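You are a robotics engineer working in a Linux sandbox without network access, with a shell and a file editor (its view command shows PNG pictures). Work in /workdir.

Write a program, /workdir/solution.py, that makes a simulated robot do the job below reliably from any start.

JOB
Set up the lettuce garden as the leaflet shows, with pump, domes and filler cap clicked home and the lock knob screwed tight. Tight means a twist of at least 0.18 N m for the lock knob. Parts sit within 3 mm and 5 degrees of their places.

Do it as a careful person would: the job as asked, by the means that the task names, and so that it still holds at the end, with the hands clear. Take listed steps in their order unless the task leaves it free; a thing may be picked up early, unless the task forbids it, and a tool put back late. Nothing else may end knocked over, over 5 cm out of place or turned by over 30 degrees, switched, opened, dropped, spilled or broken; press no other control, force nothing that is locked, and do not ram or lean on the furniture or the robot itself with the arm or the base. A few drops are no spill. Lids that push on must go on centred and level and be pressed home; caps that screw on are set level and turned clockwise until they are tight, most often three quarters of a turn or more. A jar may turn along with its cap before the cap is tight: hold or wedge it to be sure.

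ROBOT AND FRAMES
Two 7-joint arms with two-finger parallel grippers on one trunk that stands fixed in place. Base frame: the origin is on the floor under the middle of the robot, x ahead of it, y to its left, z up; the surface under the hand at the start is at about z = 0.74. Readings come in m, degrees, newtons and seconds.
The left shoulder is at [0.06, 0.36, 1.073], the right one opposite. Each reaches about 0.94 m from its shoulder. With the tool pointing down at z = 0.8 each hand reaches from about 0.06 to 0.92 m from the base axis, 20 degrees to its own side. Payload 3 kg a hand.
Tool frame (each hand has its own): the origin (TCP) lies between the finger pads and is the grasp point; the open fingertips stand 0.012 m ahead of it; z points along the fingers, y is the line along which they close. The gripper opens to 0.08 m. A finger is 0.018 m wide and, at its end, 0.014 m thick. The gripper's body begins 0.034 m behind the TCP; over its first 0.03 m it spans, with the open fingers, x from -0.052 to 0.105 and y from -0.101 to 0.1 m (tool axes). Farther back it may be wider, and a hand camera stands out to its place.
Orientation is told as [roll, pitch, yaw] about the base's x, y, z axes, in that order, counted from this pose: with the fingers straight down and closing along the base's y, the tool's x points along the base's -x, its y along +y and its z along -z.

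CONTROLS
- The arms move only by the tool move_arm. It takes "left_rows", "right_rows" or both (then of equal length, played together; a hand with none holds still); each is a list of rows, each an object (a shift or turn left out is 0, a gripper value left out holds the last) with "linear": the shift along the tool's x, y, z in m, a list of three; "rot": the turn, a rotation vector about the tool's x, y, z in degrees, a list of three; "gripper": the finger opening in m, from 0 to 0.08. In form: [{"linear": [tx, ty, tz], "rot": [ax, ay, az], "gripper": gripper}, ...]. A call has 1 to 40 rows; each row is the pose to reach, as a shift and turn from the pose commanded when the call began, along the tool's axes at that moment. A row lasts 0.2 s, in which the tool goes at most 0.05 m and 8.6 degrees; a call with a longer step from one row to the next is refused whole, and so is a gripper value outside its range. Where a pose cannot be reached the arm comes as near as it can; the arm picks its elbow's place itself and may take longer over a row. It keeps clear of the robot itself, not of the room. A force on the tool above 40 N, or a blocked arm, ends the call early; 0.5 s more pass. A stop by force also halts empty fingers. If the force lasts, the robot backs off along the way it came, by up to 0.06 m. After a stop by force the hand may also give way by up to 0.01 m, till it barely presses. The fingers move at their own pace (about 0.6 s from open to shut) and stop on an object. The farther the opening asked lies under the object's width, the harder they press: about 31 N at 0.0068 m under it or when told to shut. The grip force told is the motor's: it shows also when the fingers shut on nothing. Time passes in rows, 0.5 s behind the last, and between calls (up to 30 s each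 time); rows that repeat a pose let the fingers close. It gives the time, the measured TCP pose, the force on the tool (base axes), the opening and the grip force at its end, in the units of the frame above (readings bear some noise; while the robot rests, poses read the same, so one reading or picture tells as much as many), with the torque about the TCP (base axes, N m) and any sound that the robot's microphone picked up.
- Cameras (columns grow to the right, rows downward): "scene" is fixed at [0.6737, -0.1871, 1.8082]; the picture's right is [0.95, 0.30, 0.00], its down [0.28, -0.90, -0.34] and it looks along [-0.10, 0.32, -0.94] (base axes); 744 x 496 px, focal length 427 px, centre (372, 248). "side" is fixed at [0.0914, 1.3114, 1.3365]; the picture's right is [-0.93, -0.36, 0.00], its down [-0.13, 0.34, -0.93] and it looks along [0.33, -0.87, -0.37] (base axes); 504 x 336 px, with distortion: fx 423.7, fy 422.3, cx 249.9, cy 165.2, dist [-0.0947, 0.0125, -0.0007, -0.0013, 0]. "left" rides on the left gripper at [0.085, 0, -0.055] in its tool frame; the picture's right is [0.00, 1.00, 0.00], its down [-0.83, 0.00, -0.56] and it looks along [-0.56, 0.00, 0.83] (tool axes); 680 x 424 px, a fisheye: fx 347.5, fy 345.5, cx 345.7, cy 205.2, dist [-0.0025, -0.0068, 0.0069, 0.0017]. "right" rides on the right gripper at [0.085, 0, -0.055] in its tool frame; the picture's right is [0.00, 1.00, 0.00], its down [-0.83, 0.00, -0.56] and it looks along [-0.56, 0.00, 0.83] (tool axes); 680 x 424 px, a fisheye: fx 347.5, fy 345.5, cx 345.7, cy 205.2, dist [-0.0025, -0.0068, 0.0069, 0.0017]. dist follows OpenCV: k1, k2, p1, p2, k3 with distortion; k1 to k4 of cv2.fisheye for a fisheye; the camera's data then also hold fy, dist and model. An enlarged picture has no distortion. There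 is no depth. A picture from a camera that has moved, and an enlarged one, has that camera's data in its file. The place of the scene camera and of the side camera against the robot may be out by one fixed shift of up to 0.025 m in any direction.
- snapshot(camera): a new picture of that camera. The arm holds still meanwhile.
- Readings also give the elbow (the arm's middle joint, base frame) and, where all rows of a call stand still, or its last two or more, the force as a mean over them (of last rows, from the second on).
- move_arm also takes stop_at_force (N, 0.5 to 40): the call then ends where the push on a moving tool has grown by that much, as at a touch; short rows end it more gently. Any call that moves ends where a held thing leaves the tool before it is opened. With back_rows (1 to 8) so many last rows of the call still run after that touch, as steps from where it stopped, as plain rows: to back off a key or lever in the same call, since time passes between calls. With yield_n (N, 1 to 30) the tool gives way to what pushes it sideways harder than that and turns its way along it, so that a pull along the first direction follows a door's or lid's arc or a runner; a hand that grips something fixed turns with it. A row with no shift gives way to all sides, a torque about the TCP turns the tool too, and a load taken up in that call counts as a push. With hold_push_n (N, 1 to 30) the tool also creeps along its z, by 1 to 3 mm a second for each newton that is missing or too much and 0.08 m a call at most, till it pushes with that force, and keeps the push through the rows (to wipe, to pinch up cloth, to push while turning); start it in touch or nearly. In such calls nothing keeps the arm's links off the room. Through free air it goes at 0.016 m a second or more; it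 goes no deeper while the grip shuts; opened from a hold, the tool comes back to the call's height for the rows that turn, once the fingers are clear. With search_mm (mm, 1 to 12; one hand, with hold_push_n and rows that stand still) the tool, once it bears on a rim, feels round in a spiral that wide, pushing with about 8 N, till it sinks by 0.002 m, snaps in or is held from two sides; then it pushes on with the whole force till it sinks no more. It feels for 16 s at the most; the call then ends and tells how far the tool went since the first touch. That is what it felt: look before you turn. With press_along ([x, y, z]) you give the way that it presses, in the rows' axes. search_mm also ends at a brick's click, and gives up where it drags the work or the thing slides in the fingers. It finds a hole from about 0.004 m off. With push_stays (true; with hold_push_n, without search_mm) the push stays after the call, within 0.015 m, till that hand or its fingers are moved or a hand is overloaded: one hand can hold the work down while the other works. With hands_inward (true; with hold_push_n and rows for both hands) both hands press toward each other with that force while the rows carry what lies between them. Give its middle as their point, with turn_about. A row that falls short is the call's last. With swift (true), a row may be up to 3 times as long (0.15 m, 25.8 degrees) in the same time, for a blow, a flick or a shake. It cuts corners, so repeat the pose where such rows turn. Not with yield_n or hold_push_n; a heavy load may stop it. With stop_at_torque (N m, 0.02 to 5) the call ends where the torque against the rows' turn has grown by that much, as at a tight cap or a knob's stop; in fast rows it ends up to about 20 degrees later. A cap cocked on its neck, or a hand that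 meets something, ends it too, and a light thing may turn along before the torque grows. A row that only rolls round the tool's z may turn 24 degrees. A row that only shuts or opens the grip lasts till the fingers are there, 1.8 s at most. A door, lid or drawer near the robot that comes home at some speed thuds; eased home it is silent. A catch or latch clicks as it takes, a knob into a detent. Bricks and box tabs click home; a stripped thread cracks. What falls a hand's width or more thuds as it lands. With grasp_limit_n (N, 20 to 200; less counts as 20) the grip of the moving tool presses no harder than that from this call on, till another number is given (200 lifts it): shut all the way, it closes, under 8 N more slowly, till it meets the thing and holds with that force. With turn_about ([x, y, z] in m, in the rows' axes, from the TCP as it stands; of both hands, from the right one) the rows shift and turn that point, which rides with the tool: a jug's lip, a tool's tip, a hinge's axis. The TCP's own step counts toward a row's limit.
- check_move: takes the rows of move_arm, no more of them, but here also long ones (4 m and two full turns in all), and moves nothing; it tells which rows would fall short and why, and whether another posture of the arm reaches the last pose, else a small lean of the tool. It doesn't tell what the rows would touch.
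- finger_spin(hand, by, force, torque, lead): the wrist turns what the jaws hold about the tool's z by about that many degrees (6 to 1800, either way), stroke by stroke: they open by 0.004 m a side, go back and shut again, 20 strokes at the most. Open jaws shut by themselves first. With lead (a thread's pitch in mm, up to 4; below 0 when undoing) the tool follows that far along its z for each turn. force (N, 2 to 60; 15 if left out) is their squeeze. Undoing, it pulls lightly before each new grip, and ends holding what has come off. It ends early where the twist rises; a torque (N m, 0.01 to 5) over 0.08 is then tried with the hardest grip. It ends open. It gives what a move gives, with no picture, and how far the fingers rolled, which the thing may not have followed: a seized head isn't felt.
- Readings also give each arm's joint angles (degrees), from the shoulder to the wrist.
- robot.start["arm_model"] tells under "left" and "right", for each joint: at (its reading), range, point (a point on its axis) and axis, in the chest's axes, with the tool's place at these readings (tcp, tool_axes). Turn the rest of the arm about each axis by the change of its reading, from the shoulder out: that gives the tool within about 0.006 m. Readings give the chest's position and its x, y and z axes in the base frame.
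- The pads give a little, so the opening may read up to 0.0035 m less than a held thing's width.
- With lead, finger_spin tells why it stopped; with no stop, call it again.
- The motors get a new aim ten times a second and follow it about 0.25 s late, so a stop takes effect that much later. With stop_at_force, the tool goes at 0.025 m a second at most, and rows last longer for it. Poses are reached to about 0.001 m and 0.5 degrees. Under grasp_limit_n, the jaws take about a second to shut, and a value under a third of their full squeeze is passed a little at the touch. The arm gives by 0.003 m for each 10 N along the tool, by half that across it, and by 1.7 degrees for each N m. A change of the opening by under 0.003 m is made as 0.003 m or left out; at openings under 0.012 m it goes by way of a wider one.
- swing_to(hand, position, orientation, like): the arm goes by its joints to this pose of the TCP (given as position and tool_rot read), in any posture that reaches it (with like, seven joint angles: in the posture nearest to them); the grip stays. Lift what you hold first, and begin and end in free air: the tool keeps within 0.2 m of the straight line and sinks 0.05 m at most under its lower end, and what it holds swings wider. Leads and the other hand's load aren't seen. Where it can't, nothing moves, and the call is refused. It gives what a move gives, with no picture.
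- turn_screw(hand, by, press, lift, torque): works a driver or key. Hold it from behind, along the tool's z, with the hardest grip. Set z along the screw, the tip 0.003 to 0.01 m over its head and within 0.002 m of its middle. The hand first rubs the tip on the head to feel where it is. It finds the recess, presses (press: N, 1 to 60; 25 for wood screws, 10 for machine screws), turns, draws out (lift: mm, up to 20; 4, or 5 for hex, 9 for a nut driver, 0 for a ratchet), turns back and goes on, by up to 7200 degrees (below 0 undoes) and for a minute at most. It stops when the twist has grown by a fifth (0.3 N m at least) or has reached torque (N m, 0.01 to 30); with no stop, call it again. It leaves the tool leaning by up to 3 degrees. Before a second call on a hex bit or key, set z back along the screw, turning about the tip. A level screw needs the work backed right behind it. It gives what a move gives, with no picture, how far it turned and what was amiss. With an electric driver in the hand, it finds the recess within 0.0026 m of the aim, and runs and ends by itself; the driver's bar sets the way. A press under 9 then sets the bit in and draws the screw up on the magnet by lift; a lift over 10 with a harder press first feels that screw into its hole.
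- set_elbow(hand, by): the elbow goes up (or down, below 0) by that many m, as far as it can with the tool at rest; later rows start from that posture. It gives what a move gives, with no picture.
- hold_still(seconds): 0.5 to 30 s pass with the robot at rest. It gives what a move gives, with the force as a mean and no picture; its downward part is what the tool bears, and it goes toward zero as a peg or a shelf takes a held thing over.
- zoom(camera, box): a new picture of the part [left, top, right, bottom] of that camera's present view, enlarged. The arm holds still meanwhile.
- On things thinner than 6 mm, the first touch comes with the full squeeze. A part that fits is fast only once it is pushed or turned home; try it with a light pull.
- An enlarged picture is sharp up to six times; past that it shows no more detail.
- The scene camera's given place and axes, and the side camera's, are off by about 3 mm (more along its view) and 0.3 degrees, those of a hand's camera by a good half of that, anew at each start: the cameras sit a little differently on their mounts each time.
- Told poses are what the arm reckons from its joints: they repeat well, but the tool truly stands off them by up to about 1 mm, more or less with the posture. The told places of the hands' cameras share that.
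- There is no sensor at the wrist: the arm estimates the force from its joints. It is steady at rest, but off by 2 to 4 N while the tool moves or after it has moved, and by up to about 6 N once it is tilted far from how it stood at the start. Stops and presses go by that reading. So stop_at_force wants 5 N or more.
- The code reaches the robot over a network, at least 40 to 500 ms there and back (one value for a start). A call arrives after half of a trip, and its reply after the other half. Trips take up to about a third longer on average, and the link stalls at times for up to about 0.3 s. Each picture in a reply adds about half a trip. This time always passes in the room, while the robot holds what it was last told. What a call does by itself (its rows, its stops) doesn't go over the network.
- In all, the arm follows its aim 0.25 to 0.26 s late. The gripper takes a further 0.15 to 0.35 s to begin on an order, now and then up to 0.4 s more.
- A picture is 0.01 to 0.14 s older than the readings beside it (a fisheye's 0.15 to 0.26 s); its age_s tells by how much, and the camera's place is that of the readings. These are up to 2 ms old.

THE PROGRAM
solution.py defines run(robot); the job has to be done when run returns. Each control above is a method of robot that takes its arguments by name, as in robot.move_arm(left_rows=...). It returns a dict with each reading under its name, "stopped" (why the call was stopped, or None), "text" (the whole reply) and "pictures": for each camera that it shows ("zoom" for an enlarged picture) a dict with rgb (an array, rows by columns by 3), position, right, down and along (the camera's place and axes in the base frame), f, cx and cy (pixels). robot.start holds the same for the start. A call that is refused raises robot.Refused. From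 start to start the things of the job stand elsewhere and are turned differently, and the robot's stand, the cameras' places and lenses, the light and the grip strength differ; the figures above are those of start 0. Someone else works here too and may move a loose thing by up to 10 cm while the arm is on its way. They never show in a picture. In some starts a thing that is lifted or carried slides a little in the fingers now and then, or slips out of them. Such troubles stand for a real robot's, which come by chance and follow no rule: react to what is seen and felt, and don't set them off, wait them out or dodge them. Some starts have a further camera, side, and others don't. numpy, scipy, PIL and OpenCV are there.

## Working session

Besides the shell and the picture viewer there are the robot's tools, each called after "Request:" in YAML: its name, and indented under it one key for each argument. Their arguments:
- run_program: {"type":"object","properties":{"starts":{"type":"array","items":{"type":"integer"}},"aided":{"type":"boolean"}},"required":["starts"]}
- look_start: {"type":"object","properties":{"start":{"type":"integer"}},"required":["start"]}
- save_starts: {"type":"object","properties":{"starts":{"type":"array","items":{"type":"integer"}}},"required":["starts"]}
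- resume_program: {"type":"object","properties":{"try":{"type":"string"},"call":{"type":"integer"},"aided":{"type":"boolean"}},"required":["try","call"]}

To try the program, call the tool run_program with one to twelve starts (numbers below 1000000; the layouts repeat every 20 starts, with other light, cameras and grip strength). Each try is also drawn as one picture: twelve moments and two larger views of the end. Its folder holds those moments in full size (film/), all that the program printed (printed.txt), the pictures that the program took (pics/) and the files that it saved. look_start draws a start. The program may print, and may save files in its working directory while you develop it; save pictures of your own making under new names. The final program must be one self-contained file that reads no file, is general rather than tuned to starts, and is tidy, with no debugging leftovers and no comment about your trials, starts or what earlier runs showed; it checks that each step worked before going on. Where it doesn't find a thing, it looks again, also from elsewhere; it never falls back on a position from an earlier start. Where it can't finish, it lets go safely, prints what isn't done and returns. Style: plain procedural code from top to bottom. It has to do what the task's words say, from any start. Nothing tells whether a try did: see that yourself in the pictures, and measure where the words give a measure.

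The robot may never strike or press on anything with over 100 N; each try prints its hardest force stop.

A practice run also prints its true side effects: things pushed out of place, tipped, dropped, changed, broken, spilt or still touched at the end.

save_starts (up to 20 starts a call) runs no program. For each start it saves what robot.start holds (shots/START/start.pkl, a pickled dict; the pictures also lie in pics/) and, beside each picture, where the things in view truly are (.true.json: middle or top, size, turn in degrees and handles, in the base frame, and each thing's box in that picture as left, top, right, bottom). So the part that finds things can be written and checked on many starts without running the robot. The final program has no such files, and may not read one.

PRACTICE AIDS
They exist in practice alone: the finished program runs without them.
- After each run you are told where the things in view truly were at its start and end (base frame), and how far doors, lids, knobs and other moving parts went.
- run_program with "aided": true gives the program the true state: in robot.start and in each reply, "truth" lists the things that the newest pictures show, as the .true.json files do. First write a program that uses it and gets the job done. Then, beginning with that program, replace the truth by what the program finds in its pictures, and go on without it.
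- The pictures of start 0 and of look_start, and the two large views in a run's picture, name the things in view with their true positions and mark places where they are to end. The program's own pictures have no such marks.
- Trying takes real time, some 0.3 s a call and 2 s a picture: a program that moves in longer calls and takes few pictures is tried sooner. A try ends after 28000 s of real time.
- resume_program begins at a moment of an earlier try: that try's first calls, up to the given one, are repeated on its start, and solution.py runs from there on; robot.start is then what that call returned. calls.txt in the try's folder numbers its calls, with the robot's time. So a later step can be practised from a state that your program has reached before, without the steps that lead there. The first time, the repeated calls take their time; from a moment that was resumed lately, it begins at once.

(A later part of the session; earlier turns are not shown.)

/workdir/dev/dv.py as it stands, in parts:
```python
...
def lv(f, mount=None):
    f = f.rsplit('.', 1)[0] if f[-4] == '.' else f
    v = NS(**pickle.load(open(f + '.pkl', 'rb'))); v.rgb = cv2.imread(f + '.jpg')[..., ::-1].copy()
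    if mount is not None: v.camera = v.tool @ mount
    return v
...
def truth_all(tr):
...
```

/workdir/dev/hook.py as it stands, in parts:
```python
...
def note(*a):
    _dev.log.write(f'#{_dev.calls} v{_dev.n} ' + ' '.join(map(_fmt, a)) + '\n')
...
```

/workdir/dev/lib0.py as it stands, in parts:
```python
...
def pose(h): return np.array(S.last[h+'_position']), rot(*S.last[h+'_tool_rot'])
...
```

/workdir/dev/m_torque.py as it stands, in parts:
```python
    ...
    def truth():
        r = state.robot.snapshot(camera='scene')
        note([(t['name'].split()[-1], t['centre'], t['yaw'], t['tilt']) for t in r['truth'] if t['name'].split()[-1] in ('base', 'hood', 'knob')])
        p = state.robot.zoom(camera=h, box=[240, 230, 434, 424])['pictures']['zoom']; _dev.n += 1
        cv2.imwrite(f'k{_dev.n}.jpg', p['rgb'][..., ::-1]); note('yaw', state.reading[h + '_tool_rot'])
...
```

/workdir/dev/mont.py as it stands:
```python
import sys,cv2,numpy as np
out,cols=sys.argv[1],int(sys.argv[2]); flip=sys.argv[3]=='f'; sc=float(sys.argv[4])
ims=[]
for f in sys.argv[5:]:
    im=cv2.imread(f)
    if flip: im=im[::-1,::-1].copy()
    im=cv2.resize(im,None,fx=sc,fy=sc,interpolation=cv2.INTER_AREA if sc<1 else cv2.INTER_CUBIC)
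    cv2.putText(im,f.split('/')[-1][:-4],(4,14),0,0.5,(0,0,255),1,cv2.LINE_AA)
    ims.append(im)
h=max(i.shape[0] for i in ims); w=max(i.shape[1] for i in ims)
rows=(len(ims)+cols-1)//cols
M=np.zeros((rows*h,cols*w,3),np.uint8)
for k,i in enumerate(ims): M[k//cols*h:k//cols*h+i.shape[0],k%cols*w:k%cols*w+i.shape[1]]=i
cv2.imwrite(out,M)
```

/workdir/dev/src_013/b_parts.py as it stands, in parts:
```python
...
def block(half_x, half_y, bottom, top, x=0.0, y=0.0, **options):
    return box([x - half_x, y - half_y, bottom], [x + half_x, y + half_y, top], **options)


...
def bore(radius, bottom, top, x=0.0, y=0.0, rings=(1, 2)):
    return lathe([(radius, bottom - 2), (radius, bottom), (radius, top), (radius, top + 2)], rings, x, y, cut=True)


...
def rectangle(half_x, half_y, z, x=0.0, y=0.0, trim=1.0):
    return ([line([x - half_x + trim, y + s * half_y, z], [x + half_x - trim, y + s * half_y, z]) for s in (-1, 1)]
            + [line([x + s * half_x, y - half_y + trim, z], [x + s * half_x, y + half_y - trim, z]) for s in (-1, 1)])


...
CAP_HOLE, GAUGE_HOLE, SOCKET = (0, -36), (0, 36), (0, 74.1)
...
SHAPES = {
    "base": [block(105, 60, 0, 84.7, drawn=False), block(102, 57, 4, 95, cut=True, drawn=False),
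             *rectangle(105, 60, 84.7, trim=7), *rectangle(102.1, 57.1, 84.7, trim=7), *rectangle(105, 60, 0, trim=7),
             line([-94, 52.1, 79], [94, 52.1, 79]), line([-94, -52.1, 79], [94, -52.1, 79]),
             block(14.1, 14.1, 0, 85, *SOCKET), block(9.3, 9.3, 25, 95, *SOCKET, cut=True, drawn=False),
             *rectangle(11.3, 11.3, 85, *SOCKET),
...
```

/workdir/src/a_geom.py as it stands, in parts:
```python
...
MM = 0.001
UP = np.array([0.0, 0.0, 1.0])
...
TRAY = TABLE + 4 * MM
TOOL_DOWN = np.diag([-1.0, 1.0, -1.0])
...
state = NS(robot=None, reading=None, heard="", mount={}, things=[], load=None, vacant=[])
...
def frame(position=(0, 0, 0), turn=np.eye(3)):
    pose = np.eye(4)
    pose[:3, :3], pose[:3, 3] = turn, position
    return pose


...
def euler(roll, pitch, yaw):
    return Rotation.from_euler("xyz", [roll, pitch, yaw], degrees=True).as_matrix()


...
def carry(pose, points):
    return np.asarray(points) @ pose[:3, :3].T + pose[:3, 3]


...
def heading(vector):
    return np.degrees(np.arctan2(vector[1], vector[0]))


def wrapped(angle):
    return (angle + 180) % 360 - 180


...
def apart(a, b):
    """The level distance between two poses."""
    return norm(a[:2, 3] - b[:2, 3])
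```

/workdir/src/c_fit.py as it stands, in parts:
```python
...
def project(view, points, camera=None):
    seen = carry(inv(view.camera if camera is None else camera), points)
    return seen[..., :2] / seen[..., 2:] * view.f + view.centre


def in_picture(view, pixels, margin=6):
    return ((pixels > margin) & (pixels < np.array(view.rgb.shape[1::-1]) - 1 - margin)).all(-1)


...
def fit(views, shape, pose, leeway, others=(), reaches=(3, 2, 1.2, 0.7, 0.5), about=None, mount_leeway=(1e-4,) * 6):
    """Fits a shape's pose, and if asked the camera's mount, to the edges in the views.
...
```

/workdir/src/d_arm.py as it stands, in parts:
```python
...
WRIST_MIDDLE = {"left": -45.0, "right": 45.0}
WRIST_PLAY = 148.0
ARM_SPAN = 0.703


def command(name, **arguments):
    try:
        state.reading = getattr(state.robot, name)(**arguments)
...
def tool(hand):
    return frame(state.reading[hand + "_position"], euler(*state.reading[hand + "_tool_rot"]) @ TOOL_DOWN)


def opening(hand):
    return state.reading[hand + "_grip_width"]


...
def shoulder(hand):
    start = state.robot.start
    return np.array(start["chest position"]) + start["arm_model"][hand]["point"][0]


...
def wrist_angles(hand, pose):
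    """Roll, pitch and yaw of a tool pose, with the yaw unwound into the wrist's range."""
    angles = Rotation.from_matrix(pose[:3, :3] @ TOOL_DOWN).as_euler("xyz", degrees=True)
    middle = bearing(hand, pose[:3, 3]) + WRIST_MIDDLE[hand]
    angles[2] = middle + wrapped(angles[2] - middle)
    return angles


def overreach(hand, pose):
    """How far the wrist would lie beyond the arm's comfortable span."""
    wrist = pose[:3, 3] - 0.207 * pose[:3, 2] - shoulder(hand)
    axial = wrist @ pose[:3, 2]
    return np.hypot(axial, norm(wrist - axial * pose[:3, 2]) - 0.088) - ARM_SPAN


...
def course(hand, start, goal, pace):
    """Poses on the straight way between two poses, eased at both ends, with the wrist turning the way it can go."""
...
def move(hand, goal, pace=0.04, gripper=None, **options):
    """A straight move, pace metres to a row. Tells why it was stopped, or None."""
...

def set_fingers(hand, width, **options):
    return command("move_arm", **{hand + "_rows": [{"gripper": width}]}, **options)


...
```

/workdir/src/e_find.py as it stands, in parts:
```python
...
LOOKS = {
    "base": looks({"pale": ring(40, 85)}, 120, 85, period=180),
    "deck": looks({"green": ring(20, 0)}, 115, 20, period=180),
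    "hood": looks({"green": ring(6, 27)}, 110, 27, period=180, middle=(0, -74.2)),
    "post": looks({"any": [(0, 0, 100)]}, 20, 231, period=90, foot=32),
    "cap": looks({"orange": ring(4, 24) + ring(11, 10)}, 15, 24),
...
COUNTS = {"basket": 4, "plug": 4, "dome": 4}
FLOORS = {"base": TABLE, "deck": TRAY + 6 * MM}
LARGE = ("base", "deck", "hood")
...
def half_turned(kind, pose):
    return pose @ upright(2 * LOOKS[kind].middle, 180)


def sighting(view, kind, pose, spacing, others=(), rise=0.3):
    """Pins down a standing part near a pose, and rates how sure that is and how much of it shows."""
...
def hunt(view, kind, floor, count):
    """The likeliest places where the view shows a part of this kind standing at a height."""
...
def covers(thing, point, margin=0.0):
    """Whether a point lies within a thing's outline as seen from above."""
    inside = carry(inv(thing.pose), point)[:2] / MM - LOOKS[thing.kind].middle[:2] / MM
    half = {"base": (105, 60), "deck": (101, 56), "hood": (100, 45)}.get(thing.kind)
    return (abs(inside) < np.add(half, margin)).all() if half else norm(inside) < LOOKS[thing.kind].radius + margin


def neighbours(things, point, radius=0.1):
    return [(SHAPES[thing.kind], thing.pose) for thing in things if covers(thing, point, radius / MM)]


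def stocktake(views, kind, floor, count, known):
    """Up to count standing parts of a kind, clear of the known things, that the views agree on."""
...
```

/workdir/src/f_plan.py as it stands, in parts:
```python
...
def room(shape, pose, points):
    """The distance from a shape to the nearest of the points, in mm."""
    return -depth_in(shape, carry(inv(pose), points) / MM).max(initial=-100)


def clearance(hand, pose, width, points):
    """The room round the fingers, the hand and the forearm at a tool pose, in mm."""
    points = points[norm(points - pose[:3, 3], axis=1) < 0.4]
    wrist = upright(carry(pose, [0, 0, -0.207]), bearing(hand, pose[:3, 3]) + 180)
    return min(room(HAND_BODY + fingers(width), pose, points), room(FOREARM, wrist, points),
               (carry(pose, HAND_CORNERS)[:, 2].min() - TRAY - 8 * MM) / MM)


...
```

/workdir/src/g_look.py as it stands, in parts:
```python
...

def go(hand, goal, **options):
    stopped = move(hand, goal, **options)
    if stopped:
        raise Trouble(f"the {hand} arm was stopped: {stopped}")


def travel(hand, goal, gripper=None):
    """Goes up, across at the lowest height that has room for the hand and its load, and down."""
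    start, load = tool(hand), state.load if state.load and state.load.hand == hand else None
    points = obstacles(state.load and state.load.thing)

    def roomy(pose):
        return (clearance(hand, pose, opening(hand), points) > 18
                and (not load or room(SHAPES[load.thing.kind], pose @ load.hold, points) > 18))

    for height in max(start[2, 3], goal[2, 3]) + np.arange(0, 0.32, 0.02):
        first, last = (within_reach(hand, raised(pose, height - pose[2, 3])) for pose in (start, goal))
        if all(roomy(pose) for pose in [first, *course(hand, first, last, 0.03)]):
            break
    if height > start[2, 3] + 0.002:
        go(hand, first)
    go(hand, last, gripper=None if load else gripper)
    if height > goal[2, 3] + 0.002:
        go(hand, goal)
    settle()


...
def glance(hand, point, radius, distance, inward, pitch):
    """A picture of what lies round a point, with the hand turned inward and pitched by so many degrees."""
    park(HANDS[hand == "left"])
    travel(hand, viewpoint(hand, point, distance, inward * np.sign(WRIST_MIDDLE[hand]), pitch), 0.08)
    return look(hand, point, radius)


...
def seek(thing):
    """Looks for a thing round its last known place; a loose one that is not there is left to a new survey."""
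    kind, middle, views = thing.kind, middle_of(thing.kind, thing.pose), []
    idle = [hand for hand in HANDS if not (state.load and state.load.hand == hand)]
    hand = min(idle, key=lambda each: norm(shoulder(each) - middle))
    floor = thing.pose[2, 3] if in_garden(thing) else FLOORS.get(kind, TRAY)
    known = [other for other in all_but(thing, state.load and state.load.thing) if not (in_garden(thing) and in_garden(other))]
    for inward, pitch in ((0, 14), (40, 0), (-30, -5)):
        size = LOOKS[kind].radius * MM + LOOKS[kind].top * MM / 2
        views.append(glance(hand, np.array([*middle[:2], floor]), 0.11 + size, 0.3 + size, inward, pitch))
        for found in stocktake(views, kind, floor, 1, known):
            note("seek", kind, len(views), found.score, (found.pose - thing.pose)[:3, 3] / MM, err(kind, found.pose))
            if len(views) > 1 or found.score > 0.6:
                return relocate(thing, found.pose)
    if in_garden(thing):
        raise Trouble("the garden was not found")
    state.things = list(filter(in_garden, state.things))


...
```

```bash
cd /workdir; python - <<'E'
def sub(f, a, b):
    s=open(f).read(); assert s.count(a)==1, (f,a); open(f,'w').write(s.replace(a,b))
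sub('src/d_arm.py','''ARM_SPAN = 0.703
''','''ARM_SPAN = 0.703
ARM_LINKS = np.array([0.3266, 0.3928])
WRIST_OFFSET = 0.088
WRIST = np.array([0, 0, -0.207])
''')
sub('src/d_arm.py','''    wrist = pose[:3, 3] - 0.207 * pose[:3, 2] - shoulder(hand)
    axial = wrist @ pose[:3, 2]
    return np.hypot(axial, norm(wrist - axial * pose[:3, 2]) - 0.088) - ARM_SPAN
''','''    wrist = carry(pose, WRIST) - shoulder(hand)
    axial = wrist @ pose[:3, 2]
    return np.hypot(axial, norm(wrist - axial * pose[:3, 2]) - WRIST_OFFSET) - ARM_SPAN
''')
sub('src/f_plan.py','carry(pose, [0, 0, -0.207])','carry(pose, WRIST)')
sub('src/d_arm.py','''def set_fingers(''','''def arm_angles(hand, pose):
    """With the elbow straight up: the arm's bearing and the slopes of its two links, in radians."""
    wrist = carry(pose, WRIST) - shoulder(hand)
    out, up = norm(wrist[:2]) - WRIST_OFFSET, wrist[2]
    span = min(np.hypot(out, up), ARM_SPAN)
    bends = np.arccos((ARM_LINKS ** 2 + span ** 2 - ARM_LINKS[::-1] ** 2) / (2 * ARM_LINKS * span))
    return np.r_[np.arctan2(wrist[1], wrist[0]), np.arctan2(up, out) + bends * [1, -1]]


def arc(hand, start, goal):
    """Poses on the way that a swing takes."""
    ends = [np.r_[arm_angles(hand, pose), wrist_angles(hand, pose)] for pose in (start, goal)]
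    for ahead, *slopes, roll, pitch, yaw in np.linspace(*ends, 20):
        out, up = ARM_LINKS @ np.cos(slopes) + WRIST_OFFSET, ARM_LINKS @ np.sin(slopes)
        wrist = shoulder(hand) + [out * np.cos(ahead), out * np.sin(ahead), up]
        yield frame(wrist, euler(roll, pitch, yaw) @ TOOL_DOWN) @ frame(-WRIST)


def swing(hand, goal):
    """Goes by the joints, so that the elbow stays upright and clear of what stands beside the robot."""
    ahead, upper, fore = np.degrees(arm_angles(hand, goal))
    roll, pitch, yaw = wrist_angles(hand, goal)
    side = np.sign(WRIST_MIDDLE[hand])
    like = np.array([side * ahead, 75.4 - upper, 0, 26.7 + upper - fore, 0, 77.9 + fore, side * (ahead - yaw)])
    try:
        return command("swing_to", hand=hand, position=goal[:3, 3].tolist(), like=like.tolist(),
                       orientation=np.array([roll, pitch, wrapped(yaw)]).tolist())["stopped"]
    except Trouble as refusal:
        note("swing", refusal)
        return move(hand, goal)


def set_fingers(''')
sub('src/g_look.py','''def go(hand, goal, **options):
    stopped = move(hand, goal, **options)
''','''def go(hand, goal, by=move, **options):
    stopped = by(hand, goal, **options)
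''')
sub('src/g_look.py','''def travel(hand, goal, gripper=None):
    """Goes up, across at the lowest height that has room for the hand and its load, and down."""
    start, load = tool(hand), state.load if state.load and state.load.hand == hand else None
''','''def carrying(hand):
    return state.load if state.load and state.load.hand == hand else None


def travel(hand, goal):
    """Goes up, across at the lowest height that has room for the hand and its load, and down. Empty fingers open."""
    start, load = tool(hand), carrying(hand)
''')
sub('src/g_look.py','''        return (clearance(hand, pose, opening(hand), points) > 18
                and (not load or room(SHAPES[load.thing.kind], pose @ load.hold, points) > 18))''','''        return (clearance(hand, pose, opening(hand), points) > 22
                and (not load or room(SHAPES[load.thing.kind], pose @ load.hold, points) > 22))''')
sub('src/g_look.py','''[first, *course(hand, first, last, 0.03)]):''','''[*arc(hand, first, last), *course(hand, first, last, 0.03)]):''')
sub('src/g_look.py','''    go(hand, last, gripper=None if load else gripper)
    if height > goal[2, 3] + 0.002:
        go(hand, goal)
''','''    go(hand, last, by=swing)
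    if height > goal[2, 3] + 0.002 or not load and opening(hand) < 0.075:
        go(hand, goal, gripper=None if load else 0.08)
''')
sub('src/g_look.py',''', pitch), 0.08)''',''', pitch))''')
sub('src/g_look.py','''if not (state.load and state.load.hand == hand)]''','''if not carrying(hand)]''')
E
cat > dev/t_stock.py <<'E'
exec(open('/workdir/dev/dv.py').read())
ns=[int(x) for x in sys.argv[1].split(',')]
for run in sys.argv[2:]:
    tr=truth_all(pickle.load(open(run+'/truth.pkl','rb')))
    V=[lv(f) for f in sorted(glob.glob(run+'/*glance.pkl'))]
    known=[]; out=[]; t0=time.time()
    for n in ns:
      for k in LOOKS:
        need=COUNTS.get(k,1)-sum(t.kind==k for t in known)
        if not need: continue
        T=[p for m,p in tr if m==k]; t1=time.time()
        F=stocktake(V[:n],k,FLOORS.get(k,TRAY),need,known); known+=F; o=[]
        for s in F:
            d=[apart(s.pose,p) for p in T]; i=int(np.argmin(d)); per=360 if k in LARGE else max(LOOKS[k].period,1)
            dy=abs((heading(s.pose[:,0])-heading(T[i][:,0])+per/2)%per-per/2)
            o.append('%.2f'%s.score+('' if d[i]<.007 and dy<6 else '!!(%.3f,%d,%s)'%(d[i],dy,s.pose[:2,3])))
        out.append(k+' '+' '.join(o)+('' if len(F)==need else ' MISSING')+(' [%.0fs]'%(time.time()-t1) if time.time()-t1>6 else ''))
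      out.append('|')
    print(run[5:],'%.0fs'%(time.time()-t0),'; '.join(out),flush=True)
E
export OMP_NUM_THREADS=1; ls -d runs/015_* | xargs -P2 -n5 python dev/t_stock.py 8,12,20
```

```text
015_start40 62s base 0.73 [11s]; deck 0.91; hood 0.95; post 0.70 [23s]; cap 0.80; gauge 0.72; knob 0.81; pump 0.84 [9s]; basket 0.86 0.84 0.83 0.68; plug 0.63 0.56 0.49 0.46; dome 0.77 0.74 0.72 0.59; |; |; |
015_start54 63s base 0.62 [12s]; deck 0.83; hood 0.94; post 0.64!!(0.002,8,[ 0.84 -0.33]) [23s]; cap 0.82; gauge 0.72; knob 0.81; pump 0.87 [10s]; basket 0.79 0.79 0.77 0.73; plug 0.77 0.67 0.57 0.57; dome 0.75 0.71 0.66 0.60; |; |; |
015_start42 64s base 0.71!!(0.002,179,[ 0.48 -0.02]) [11s]; deck 0.93; hood 0.93; post 0.79 [23s]; cap 0.83; gauge 0.65; knob 0.82; pump 0.85 [11s]; basket 0.73 0.72 0.68 0.58; plug 0.81 0.69 0.63 0.51; dome 0.81 0.77 0.72 0.66; |; |; |
015_start56 70s base 0.81 [13s]; deck 0.89; hood 0.95; post 0.72 [23s]; cap 0.81; gauge 0.68; knob 0.72; pump 0.86 [12s]; basket 0.78 0.77 0.76 0.75; plug 0.74 0.70 0.58 MISSING; dome 0.70 0.69 0.65 0.61; |; plug 0.56; |; |
015_start43 66s base 0.74 [13s]; deck 0.90; hood 0.94; post 0.45!!(0.643,6,[0.53 0.16]) [22s]; cap 0.83; gauge 0.68; knob 0.82; pump 0.88 [12s]; basket 0.84 0.83 0.83 0.82; plug 0.77 0.74 0.67 0.57; dome 0.65 0.59 0.56 0.46; |; |; |
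015_start57 61s base 0.79 [11s]; deck 0.94; hood 0.95; post 0.80 [23s]; cap 0.81; gauge 0.65; knob 0.76; pump 0.87 [9s]; basket 0.84 0.80 0.77 0.68; plug 0.80 0.79 0.69 0.56; dome 0.73 0.71 0.71 0.70; |; |; |
015_start58 61s base 0.76 [12s]; deck 0.93; hood 0.95; post 0.68 [23s]; cap 0.86; gauge 0.73; knob 0.85; pump 0.81 [9s]; basket 0.80 0.78 0.78 0.58; plug 0.77 0.70 0.66 0.54; dome 0.84 0.70 0.66 0.65; |; |; |
015_start47 69s base 0.75 [14s]; deck 0.90; hood 0.92; post 0.70 [23s]; cap 0.81; gauge 0.47; knob 0.82; pump 0.75 [13s]; basket 0.79 0.78 0.75 0.75; plug 0.81 0.77 0.63 0.56; dome 0.76 0.74 0.68 0.62; |; |; |
015_start59 64s base 0.72 [9s]; deck 0.88; hood 0.93; post 0.51!!(0.321,17,[ 0.48 -0.47]) [24s]; cap 0.90; gauge 0.72; knob 0.84; pump 0.88 [12s]; basket 0.84 0.81 0.80 0.77; plug 0.68 0.68 0.67 0.55; dome 0.84 0.79 0.64 0.62; |; |; |
015_start52 70s base 0.69 [14s]; deck 0.91; hood 0.91; post 0.54!!(0.938,1,[0.4  0.58]) [25s]; cap 0.81; gauge 0.70; knob 0.76; pump 0.78 [12s]; basket 0.82 0.77 0.73 0.70; plug 0.82 0.73 0.72 0.71; dome 0.71 0.69 0.68 0.52; |; |; |
```

```bash
cd /workdir; cat > /tmp/t.py <<'E'
exec(open('/workdir/dev/dv.py').read())
for run in sys.argv[1:]:
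    tr=truth_all(pickle.load(open(run+'/truth.pkl','rb')))
    V=[lv(f) for f in sorted(glob.glob(run+'/*glance.pkl'))]
    T=[p for m,p in tr if m=='post'][0]; o=[]
    for i in (4,5,8,9,10,11):
        t=time.time(); L=hunt(V[i],'post',TRAY,3)
        o.append('v%d '%i+','.join('%.2f/%.1f%s'%(l.score,l.shown,'*' if apart(l.pose,T)<.007 else '') for l in L))
    print(run[5:],'  '.join(o),'%.0fs'%(time.time()-t),flush=True)
E
export OMP_NUM_THREADS=1; ls -d runs/015_* | xargs -P2 -n5 python /tmp/t.py; python dev/mont.py /tmp/m.png 4 f 0.47 runs/015_start42/v00[4789]*.jpg runs/015_start52/v0{09,10,11,12}*.jpg runs/015_start59/v0{05,06,11,12}*.jpg
```

```text
015_start40 v4 0.51/0.8,0.32/1.0,0.25/1.0  v5 0.69/1.0*,0.35/0.8,0.28/1.0  v8 0.36/1.0,0.34/1.0,0.00/0.8  v9 0.28/0.7,0.00/0.0,0.00/0.8  v10 0.42/1.0,0.00/0.0,0.00/0.0  v11 0.71/1.0*,0.27/1.0,0.00/0.0 8s
015_start54 v4 0.51/1.0,0.41/0.8  v5 0.86/0.6*,0.32/1.0,0.28/1.0  v8 0.00/0.0,0.00/0.0,0.00/0.0  v9 0.48/1.0,0.46/1.0,0.38/1.0  v10 0.62/1.0,0.58/1.0,0.00/0.0  v11 0.91/0.5,0.00/0.0,0.00/0.0 9s
015_start42 v4 0.47/1.0,0.45/1.0,0.35/1.0  v5 0.86/1.0*,0.33/0.6,0.32/0.8  v8 0.71/1.0,0.69/1.0,0.36/1.0  v9 0.35/1.0,0.34/1.0,0.28/1.0  v10 0.76/1.0*,0.57/1.0,0.46/1.0  v11 0.32/1.0,0.31/1.0,0.25/1.0 9s
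015_start56 v4 0.56/0.7,0.43/1.0,0.40/0.8  v5 0.79/1.0*,0.30/1.0,0.28/1.0  v8 0.79/1.0,0.70/1.0,0.43/1.0  v9 0.25/1.0,0.24/1.0,0.00/0.0  v10 0.69/1.0*,0.30/1.0,0.00/0.5  v11 0.52/1.0,0.29/1.0,0.25/1.0 9s
015_start43 v4 0.49/0.9,0.24/0.6,0.16/0.7  v5 0.34/1.0,0.30/1.0,0.22/1.0  v8 0.49/1.0,0.30/1.0,0.00/0.8  v9 0.50/1.0,0.35/1.0,0.27/1.0  v10 0.66/1.0*,0.44/1.0,0.41/0.7  v11 0.46/1.0,0.39/1.0,0.37/1.0 8s
015_start57 v4 0.39/1.0,0.37/1.0,0.29/1.0  v5 0.87/1.0*,0.29/1.0,0.28/1.0  v8 0.96/1.0,0.95/1.0,0.93/1.0  v9 0.39/1.0,0.25/1.0,0.13/1.0  v10 0.73/1.0*,0.28/1.0,0.00/0.0  v11 0.37/1.0,0.35/1.0,0.00/0.5 8s
015_start47 v4 0.56/0.8,0.53/0.7,0.35/0.7  v5 0.77/1.0*,0.28/1.0,0.17/1.0  v8 0.64/1.0,0.53/1.0,0.00/0.0  v9 0.17/1.0,0.14/1.0,0.00/0.0  v10 0.67/1.0,0.53/1.0*,0.00/0.0  v11 0.39/1.0,0.14/1.0,0.04/1.0 8s
015_start58 v4 0.42/0.7,0.28/1.0,0.27/1.0  v5 0.57/1.0*,0.32/0.8,0.24/1.0  v8 0.64/0.8,0.19/1.0,0.00/0.9  v9 0.42/1.0,0.23/1.0,0.06/1.0  v10 0.76/1.0*,0.42/1.0,0.00/0.0  v11 0.48/1.0,0.31/1.0,0.30/1.0 8s
015_start52 v4 0.39/0.7,0.35/1.0,0.34/1.0  v5 0.29/1.0,0.26/0.7,0.26/1.0  v8 0.41/1.0,0.00/0.0,0.00/0.0  v9 0.42/1.0,0.37/1.0,0.01/1.0  v10 0.72/1.0*,0.54/1.0,0.37/1.0  v11 0.89/1.0,0.83/1.0,0.00/0.8 8s
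015_start59 v4 0.59/0.8,0.39/0.6,0.36/0.7  v5 0.44/1.0,0.32/1.0,0.28/1.0  v8 0.68/1.0,0.58/1.0,0.53/1.0  v9 0.73/0.7,0.37/1.0,0.27/1.0  v10 0.57/1.0*,0.20/1.0,0.00/0.0  v11 0.43/1.0,0.39/1.0,0.37/1.0 8s
```

View /tmp/m.png

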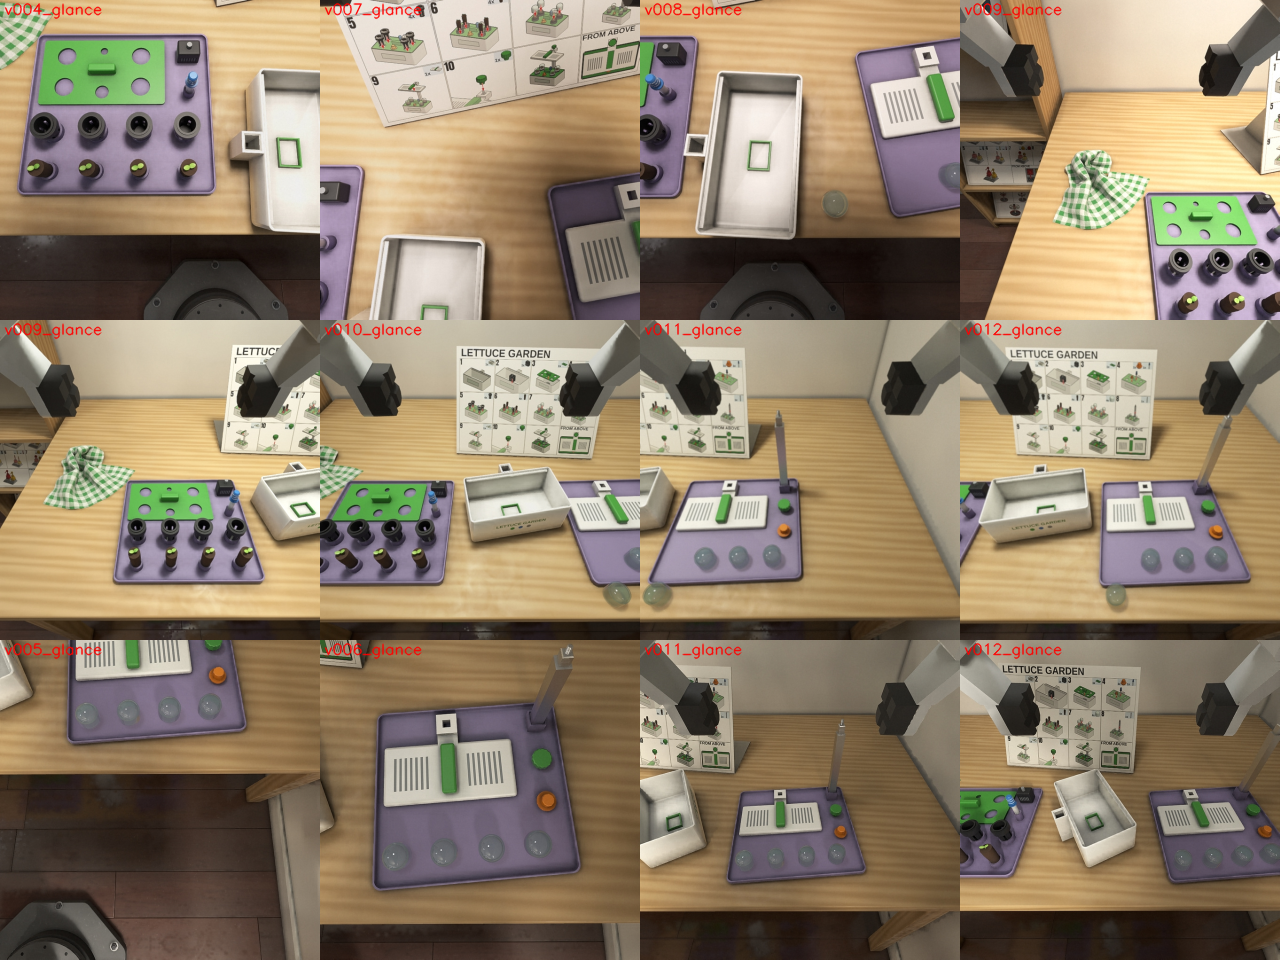

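```bash
cd /workdir; cat > /tmp/t.py <<'E'
exec(open('/workdir/dev/dv.py').read())
for run in sys.argv[1:]:
    tr=truth_all(pickle.load(open(run+'/truth.pkl','rb')))
    V=[lv(f) for f in sorted(glob.glob(run+'/*glance.pkl'))][:12]
    T=[p for m,p in tr if m=='post'][0]; o=[]
    known=[NS(kind=k,pose=p) for k,p in tr if k in LARGE]
    leads=[l for v in V for l in hunt(v,'post',TRAY,3)]
    tried=[]
    for l in sorted(leads,key=lambda e:-e.score*e.shown):
        if l.score<.4 or any(apart(l.pose,p)<.005 for p in tried) or any(covers(t,l.pose[:3,3],5) for t in known) or len(tried)>9: continue
        tried.append(l.pose); m=l.pose[:3,3]+UP*.1
        C=[sighting(v,'post',l.pose,1.5*MM,neighbours(known,m)) for v in V if in_picture(v,project(v,m),15)]
        w=np.array([c.shown for c in C])**3; s=w@[c.score for c in C]
        o.append((s/(w.sum()+1),'%s%.2f/%.1f'%('*' if apart(l.pose,T)<.007 else '',s/(w.sum()+1),w.sum())+('%s'%np.round([c.score for c in C],2) if apart(l.pose,T)<.007 else '')))
    print(run[5:],'  '.join(x for _,x in sorted(o)[::-1][:5]),flush=True)
E
export OMP_NUM_THREADS=1; ls -d runs/015_* | xargs -P2 -n5 python /tmp/t.py
```

```text
015_start40 *0.58/3.6[0.78 0.73 0.87 0.68 0.71]  *0.56/3.7[0.78 0.66 0.85 0.71 0.69]  0.53/3.7  0.25/1.3  0.21/1.4
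015_start54 *0.48/2.2[0.88 0.56 0.77]  0.45/2.3  0.32/2.0  0.31/2.0  0.25/2.0
015_start42 *0.55/2.1[0.85 0.86 0.76]  0.39/0.9  0.38/1.0  0.28/1.2  0.25/1.2
015_start56 *0.49/2.0[0.79 0.69]  0.41/1.0  0.34/1.1  0.32/1.0  0.31/1.4
015_start57 *0.54/2.1[0.82 0.87 0.73]  0.47/1.0  0.46/0.9  0.45/0.9  0.21/1.0
015_start43 *0.44/2.0[0.64 0.69]  0.29/2.0  0.24/3.1  0.23/3.3  0.22/2.9
015_start47 *0.50/2.0[0.76 0.74]  0.33/2.0  0.31/1.0  0.21/1.3  0.18/1.0
015_start58 *0.56/3.7[0.72 0.62 0.82 0.76 0.68]  0.43/3.8  0.25/0.6  0.24/1.9  0.19/1.1
015_start52 *0.55/3.0[0.62 0.75 0.83]  0.39/3.0  0.28/0.9  0.27/2.4  0.23/3.0
015_start59 *0.49/2.4[0.72 0.7  0.63]  0.31/0.9  0.29/3.0  0.27/2.9  0.24/2.7
```

```bash
cd /workdir; cat > /tmp/t.py <<'E'
exec(open('/workdir/dev/dv.py').read())
MARKS={'base':[block(14.1,14.1,80,85,*SOCKET),*rectangle(11.3,11.3,85,*SOCKET)],'deck':[block(30,50,-6,0,drawn=False),bore(6.12,-6,0,*GAUGE_HOLE),bore(10.8,-6,0,*CAP_HOLE)]}
for run in sys.argv[1:]:
    tr=truth_all(pickle.load(open(run+'/truth.pkl','rb')))
    V=[lv(f) for f in sorted(glob.glob(run+'/*glance.pkl'))][:12]
    o=[]
    for k in MARKS:
      T=[p for m,p in tr if m==k][0]
      for P in (T,half_turned(k,T)):
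        q=[]
        for v in V:
            if not in_picture(v,project(v,P[:3,3]+UP*LOOKS[k].top*MM),15): continue
            s=sighting(v,k,P,1.5*MM)
            if s.shown<.6: continue
            q.append('%d/%d'%(100*s.score,100*fit([v],MARKS[k],s.pose,[.1,.1,.1,.01,.01,.01],reaches=(1,)).quality))
        o.append(' '.join(q))
    print(run[5:],' | '.join(o),flush=True)
E
export OMP_NUM_THREADS=1; ls -d runs/015_* | xargs -P2 -n5 python /tmp/t.py
```

```text
015_start54 68/77 57/73 58/48 60/47 | 61/12 53/36 48/13 49/8 | 91/91 76/65 76/68 | 81/4 71/24 70/26
015_start40 76/81 78/66 75/53 58/57 | 75/26 75/18 68/12 43/22 | 94/91 94/99 95/91 88/81 | 85/2 82/5 85/10 79/26
015_start42 37/53 88/80 48/44 82/62 | 84/29 79/27 | 89/91 82/93 97/97 95/95 80/74 92/84 | 79/0 69/2 88/21 86/1 74/17 84/7
015_start56 74/90 78/75 64/59 66/0 87/62 | 77/26 67/1 55/18 53/17 79/30 | 89/89 82/87 95/94 94/86 83/73 88/85 83/84 | 79/7 73/1 86/8 86/4 76/21 81/31 71/20
015_start57 79/65 88/79 86/89 | 74/29 81/6 | 97/94 96/96 93/83 97/95 95/77 95/83 | 88/3 87/9 83/8 87/3 87/17 88/17
015_start43 78/0 78/81 77/73 71/52 78/55 67/44 | 71/13 59/24 68/16 59/12 67/18 60/19 | 91/95 92/94 95/83 94/91 81/70 82/82 | 80/14 84/3 86/6 87/19 74/19 76/27
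015_start58 83/82 76/56 81/47 64/51 | 79/24 71/12 78/23 57/5 | 96/96 96/99 96/89 94/90 | 87/4 84/10 87/11 83/26
015_start47 86/77 52/65 53/45 60/55 60/59 | 80/24 65/26 48/31 48/9 51/22 | 95/89 94/94 94/96 96/85 72/67 74/64 74/69 | 89/9 80/2 85/10 89/1 66/19 69/22 62/8
015_start59 52/77 87/69 65/49 76/0 80/53 | 50/0 80/26 57/27 60/13 73/19 | 91/89 92/86 80/60 79/77 73/82 | 83/8 84/12 75/25 74/34 62/21
015_start52 88/67 44/0 68/57 56/48 63/46 | 84/28 35/32 54/13 23/15 62/26 53/2 | 92/90 98/99 72/67 82/67 | 86/3 88/0 66/20 76/19
```

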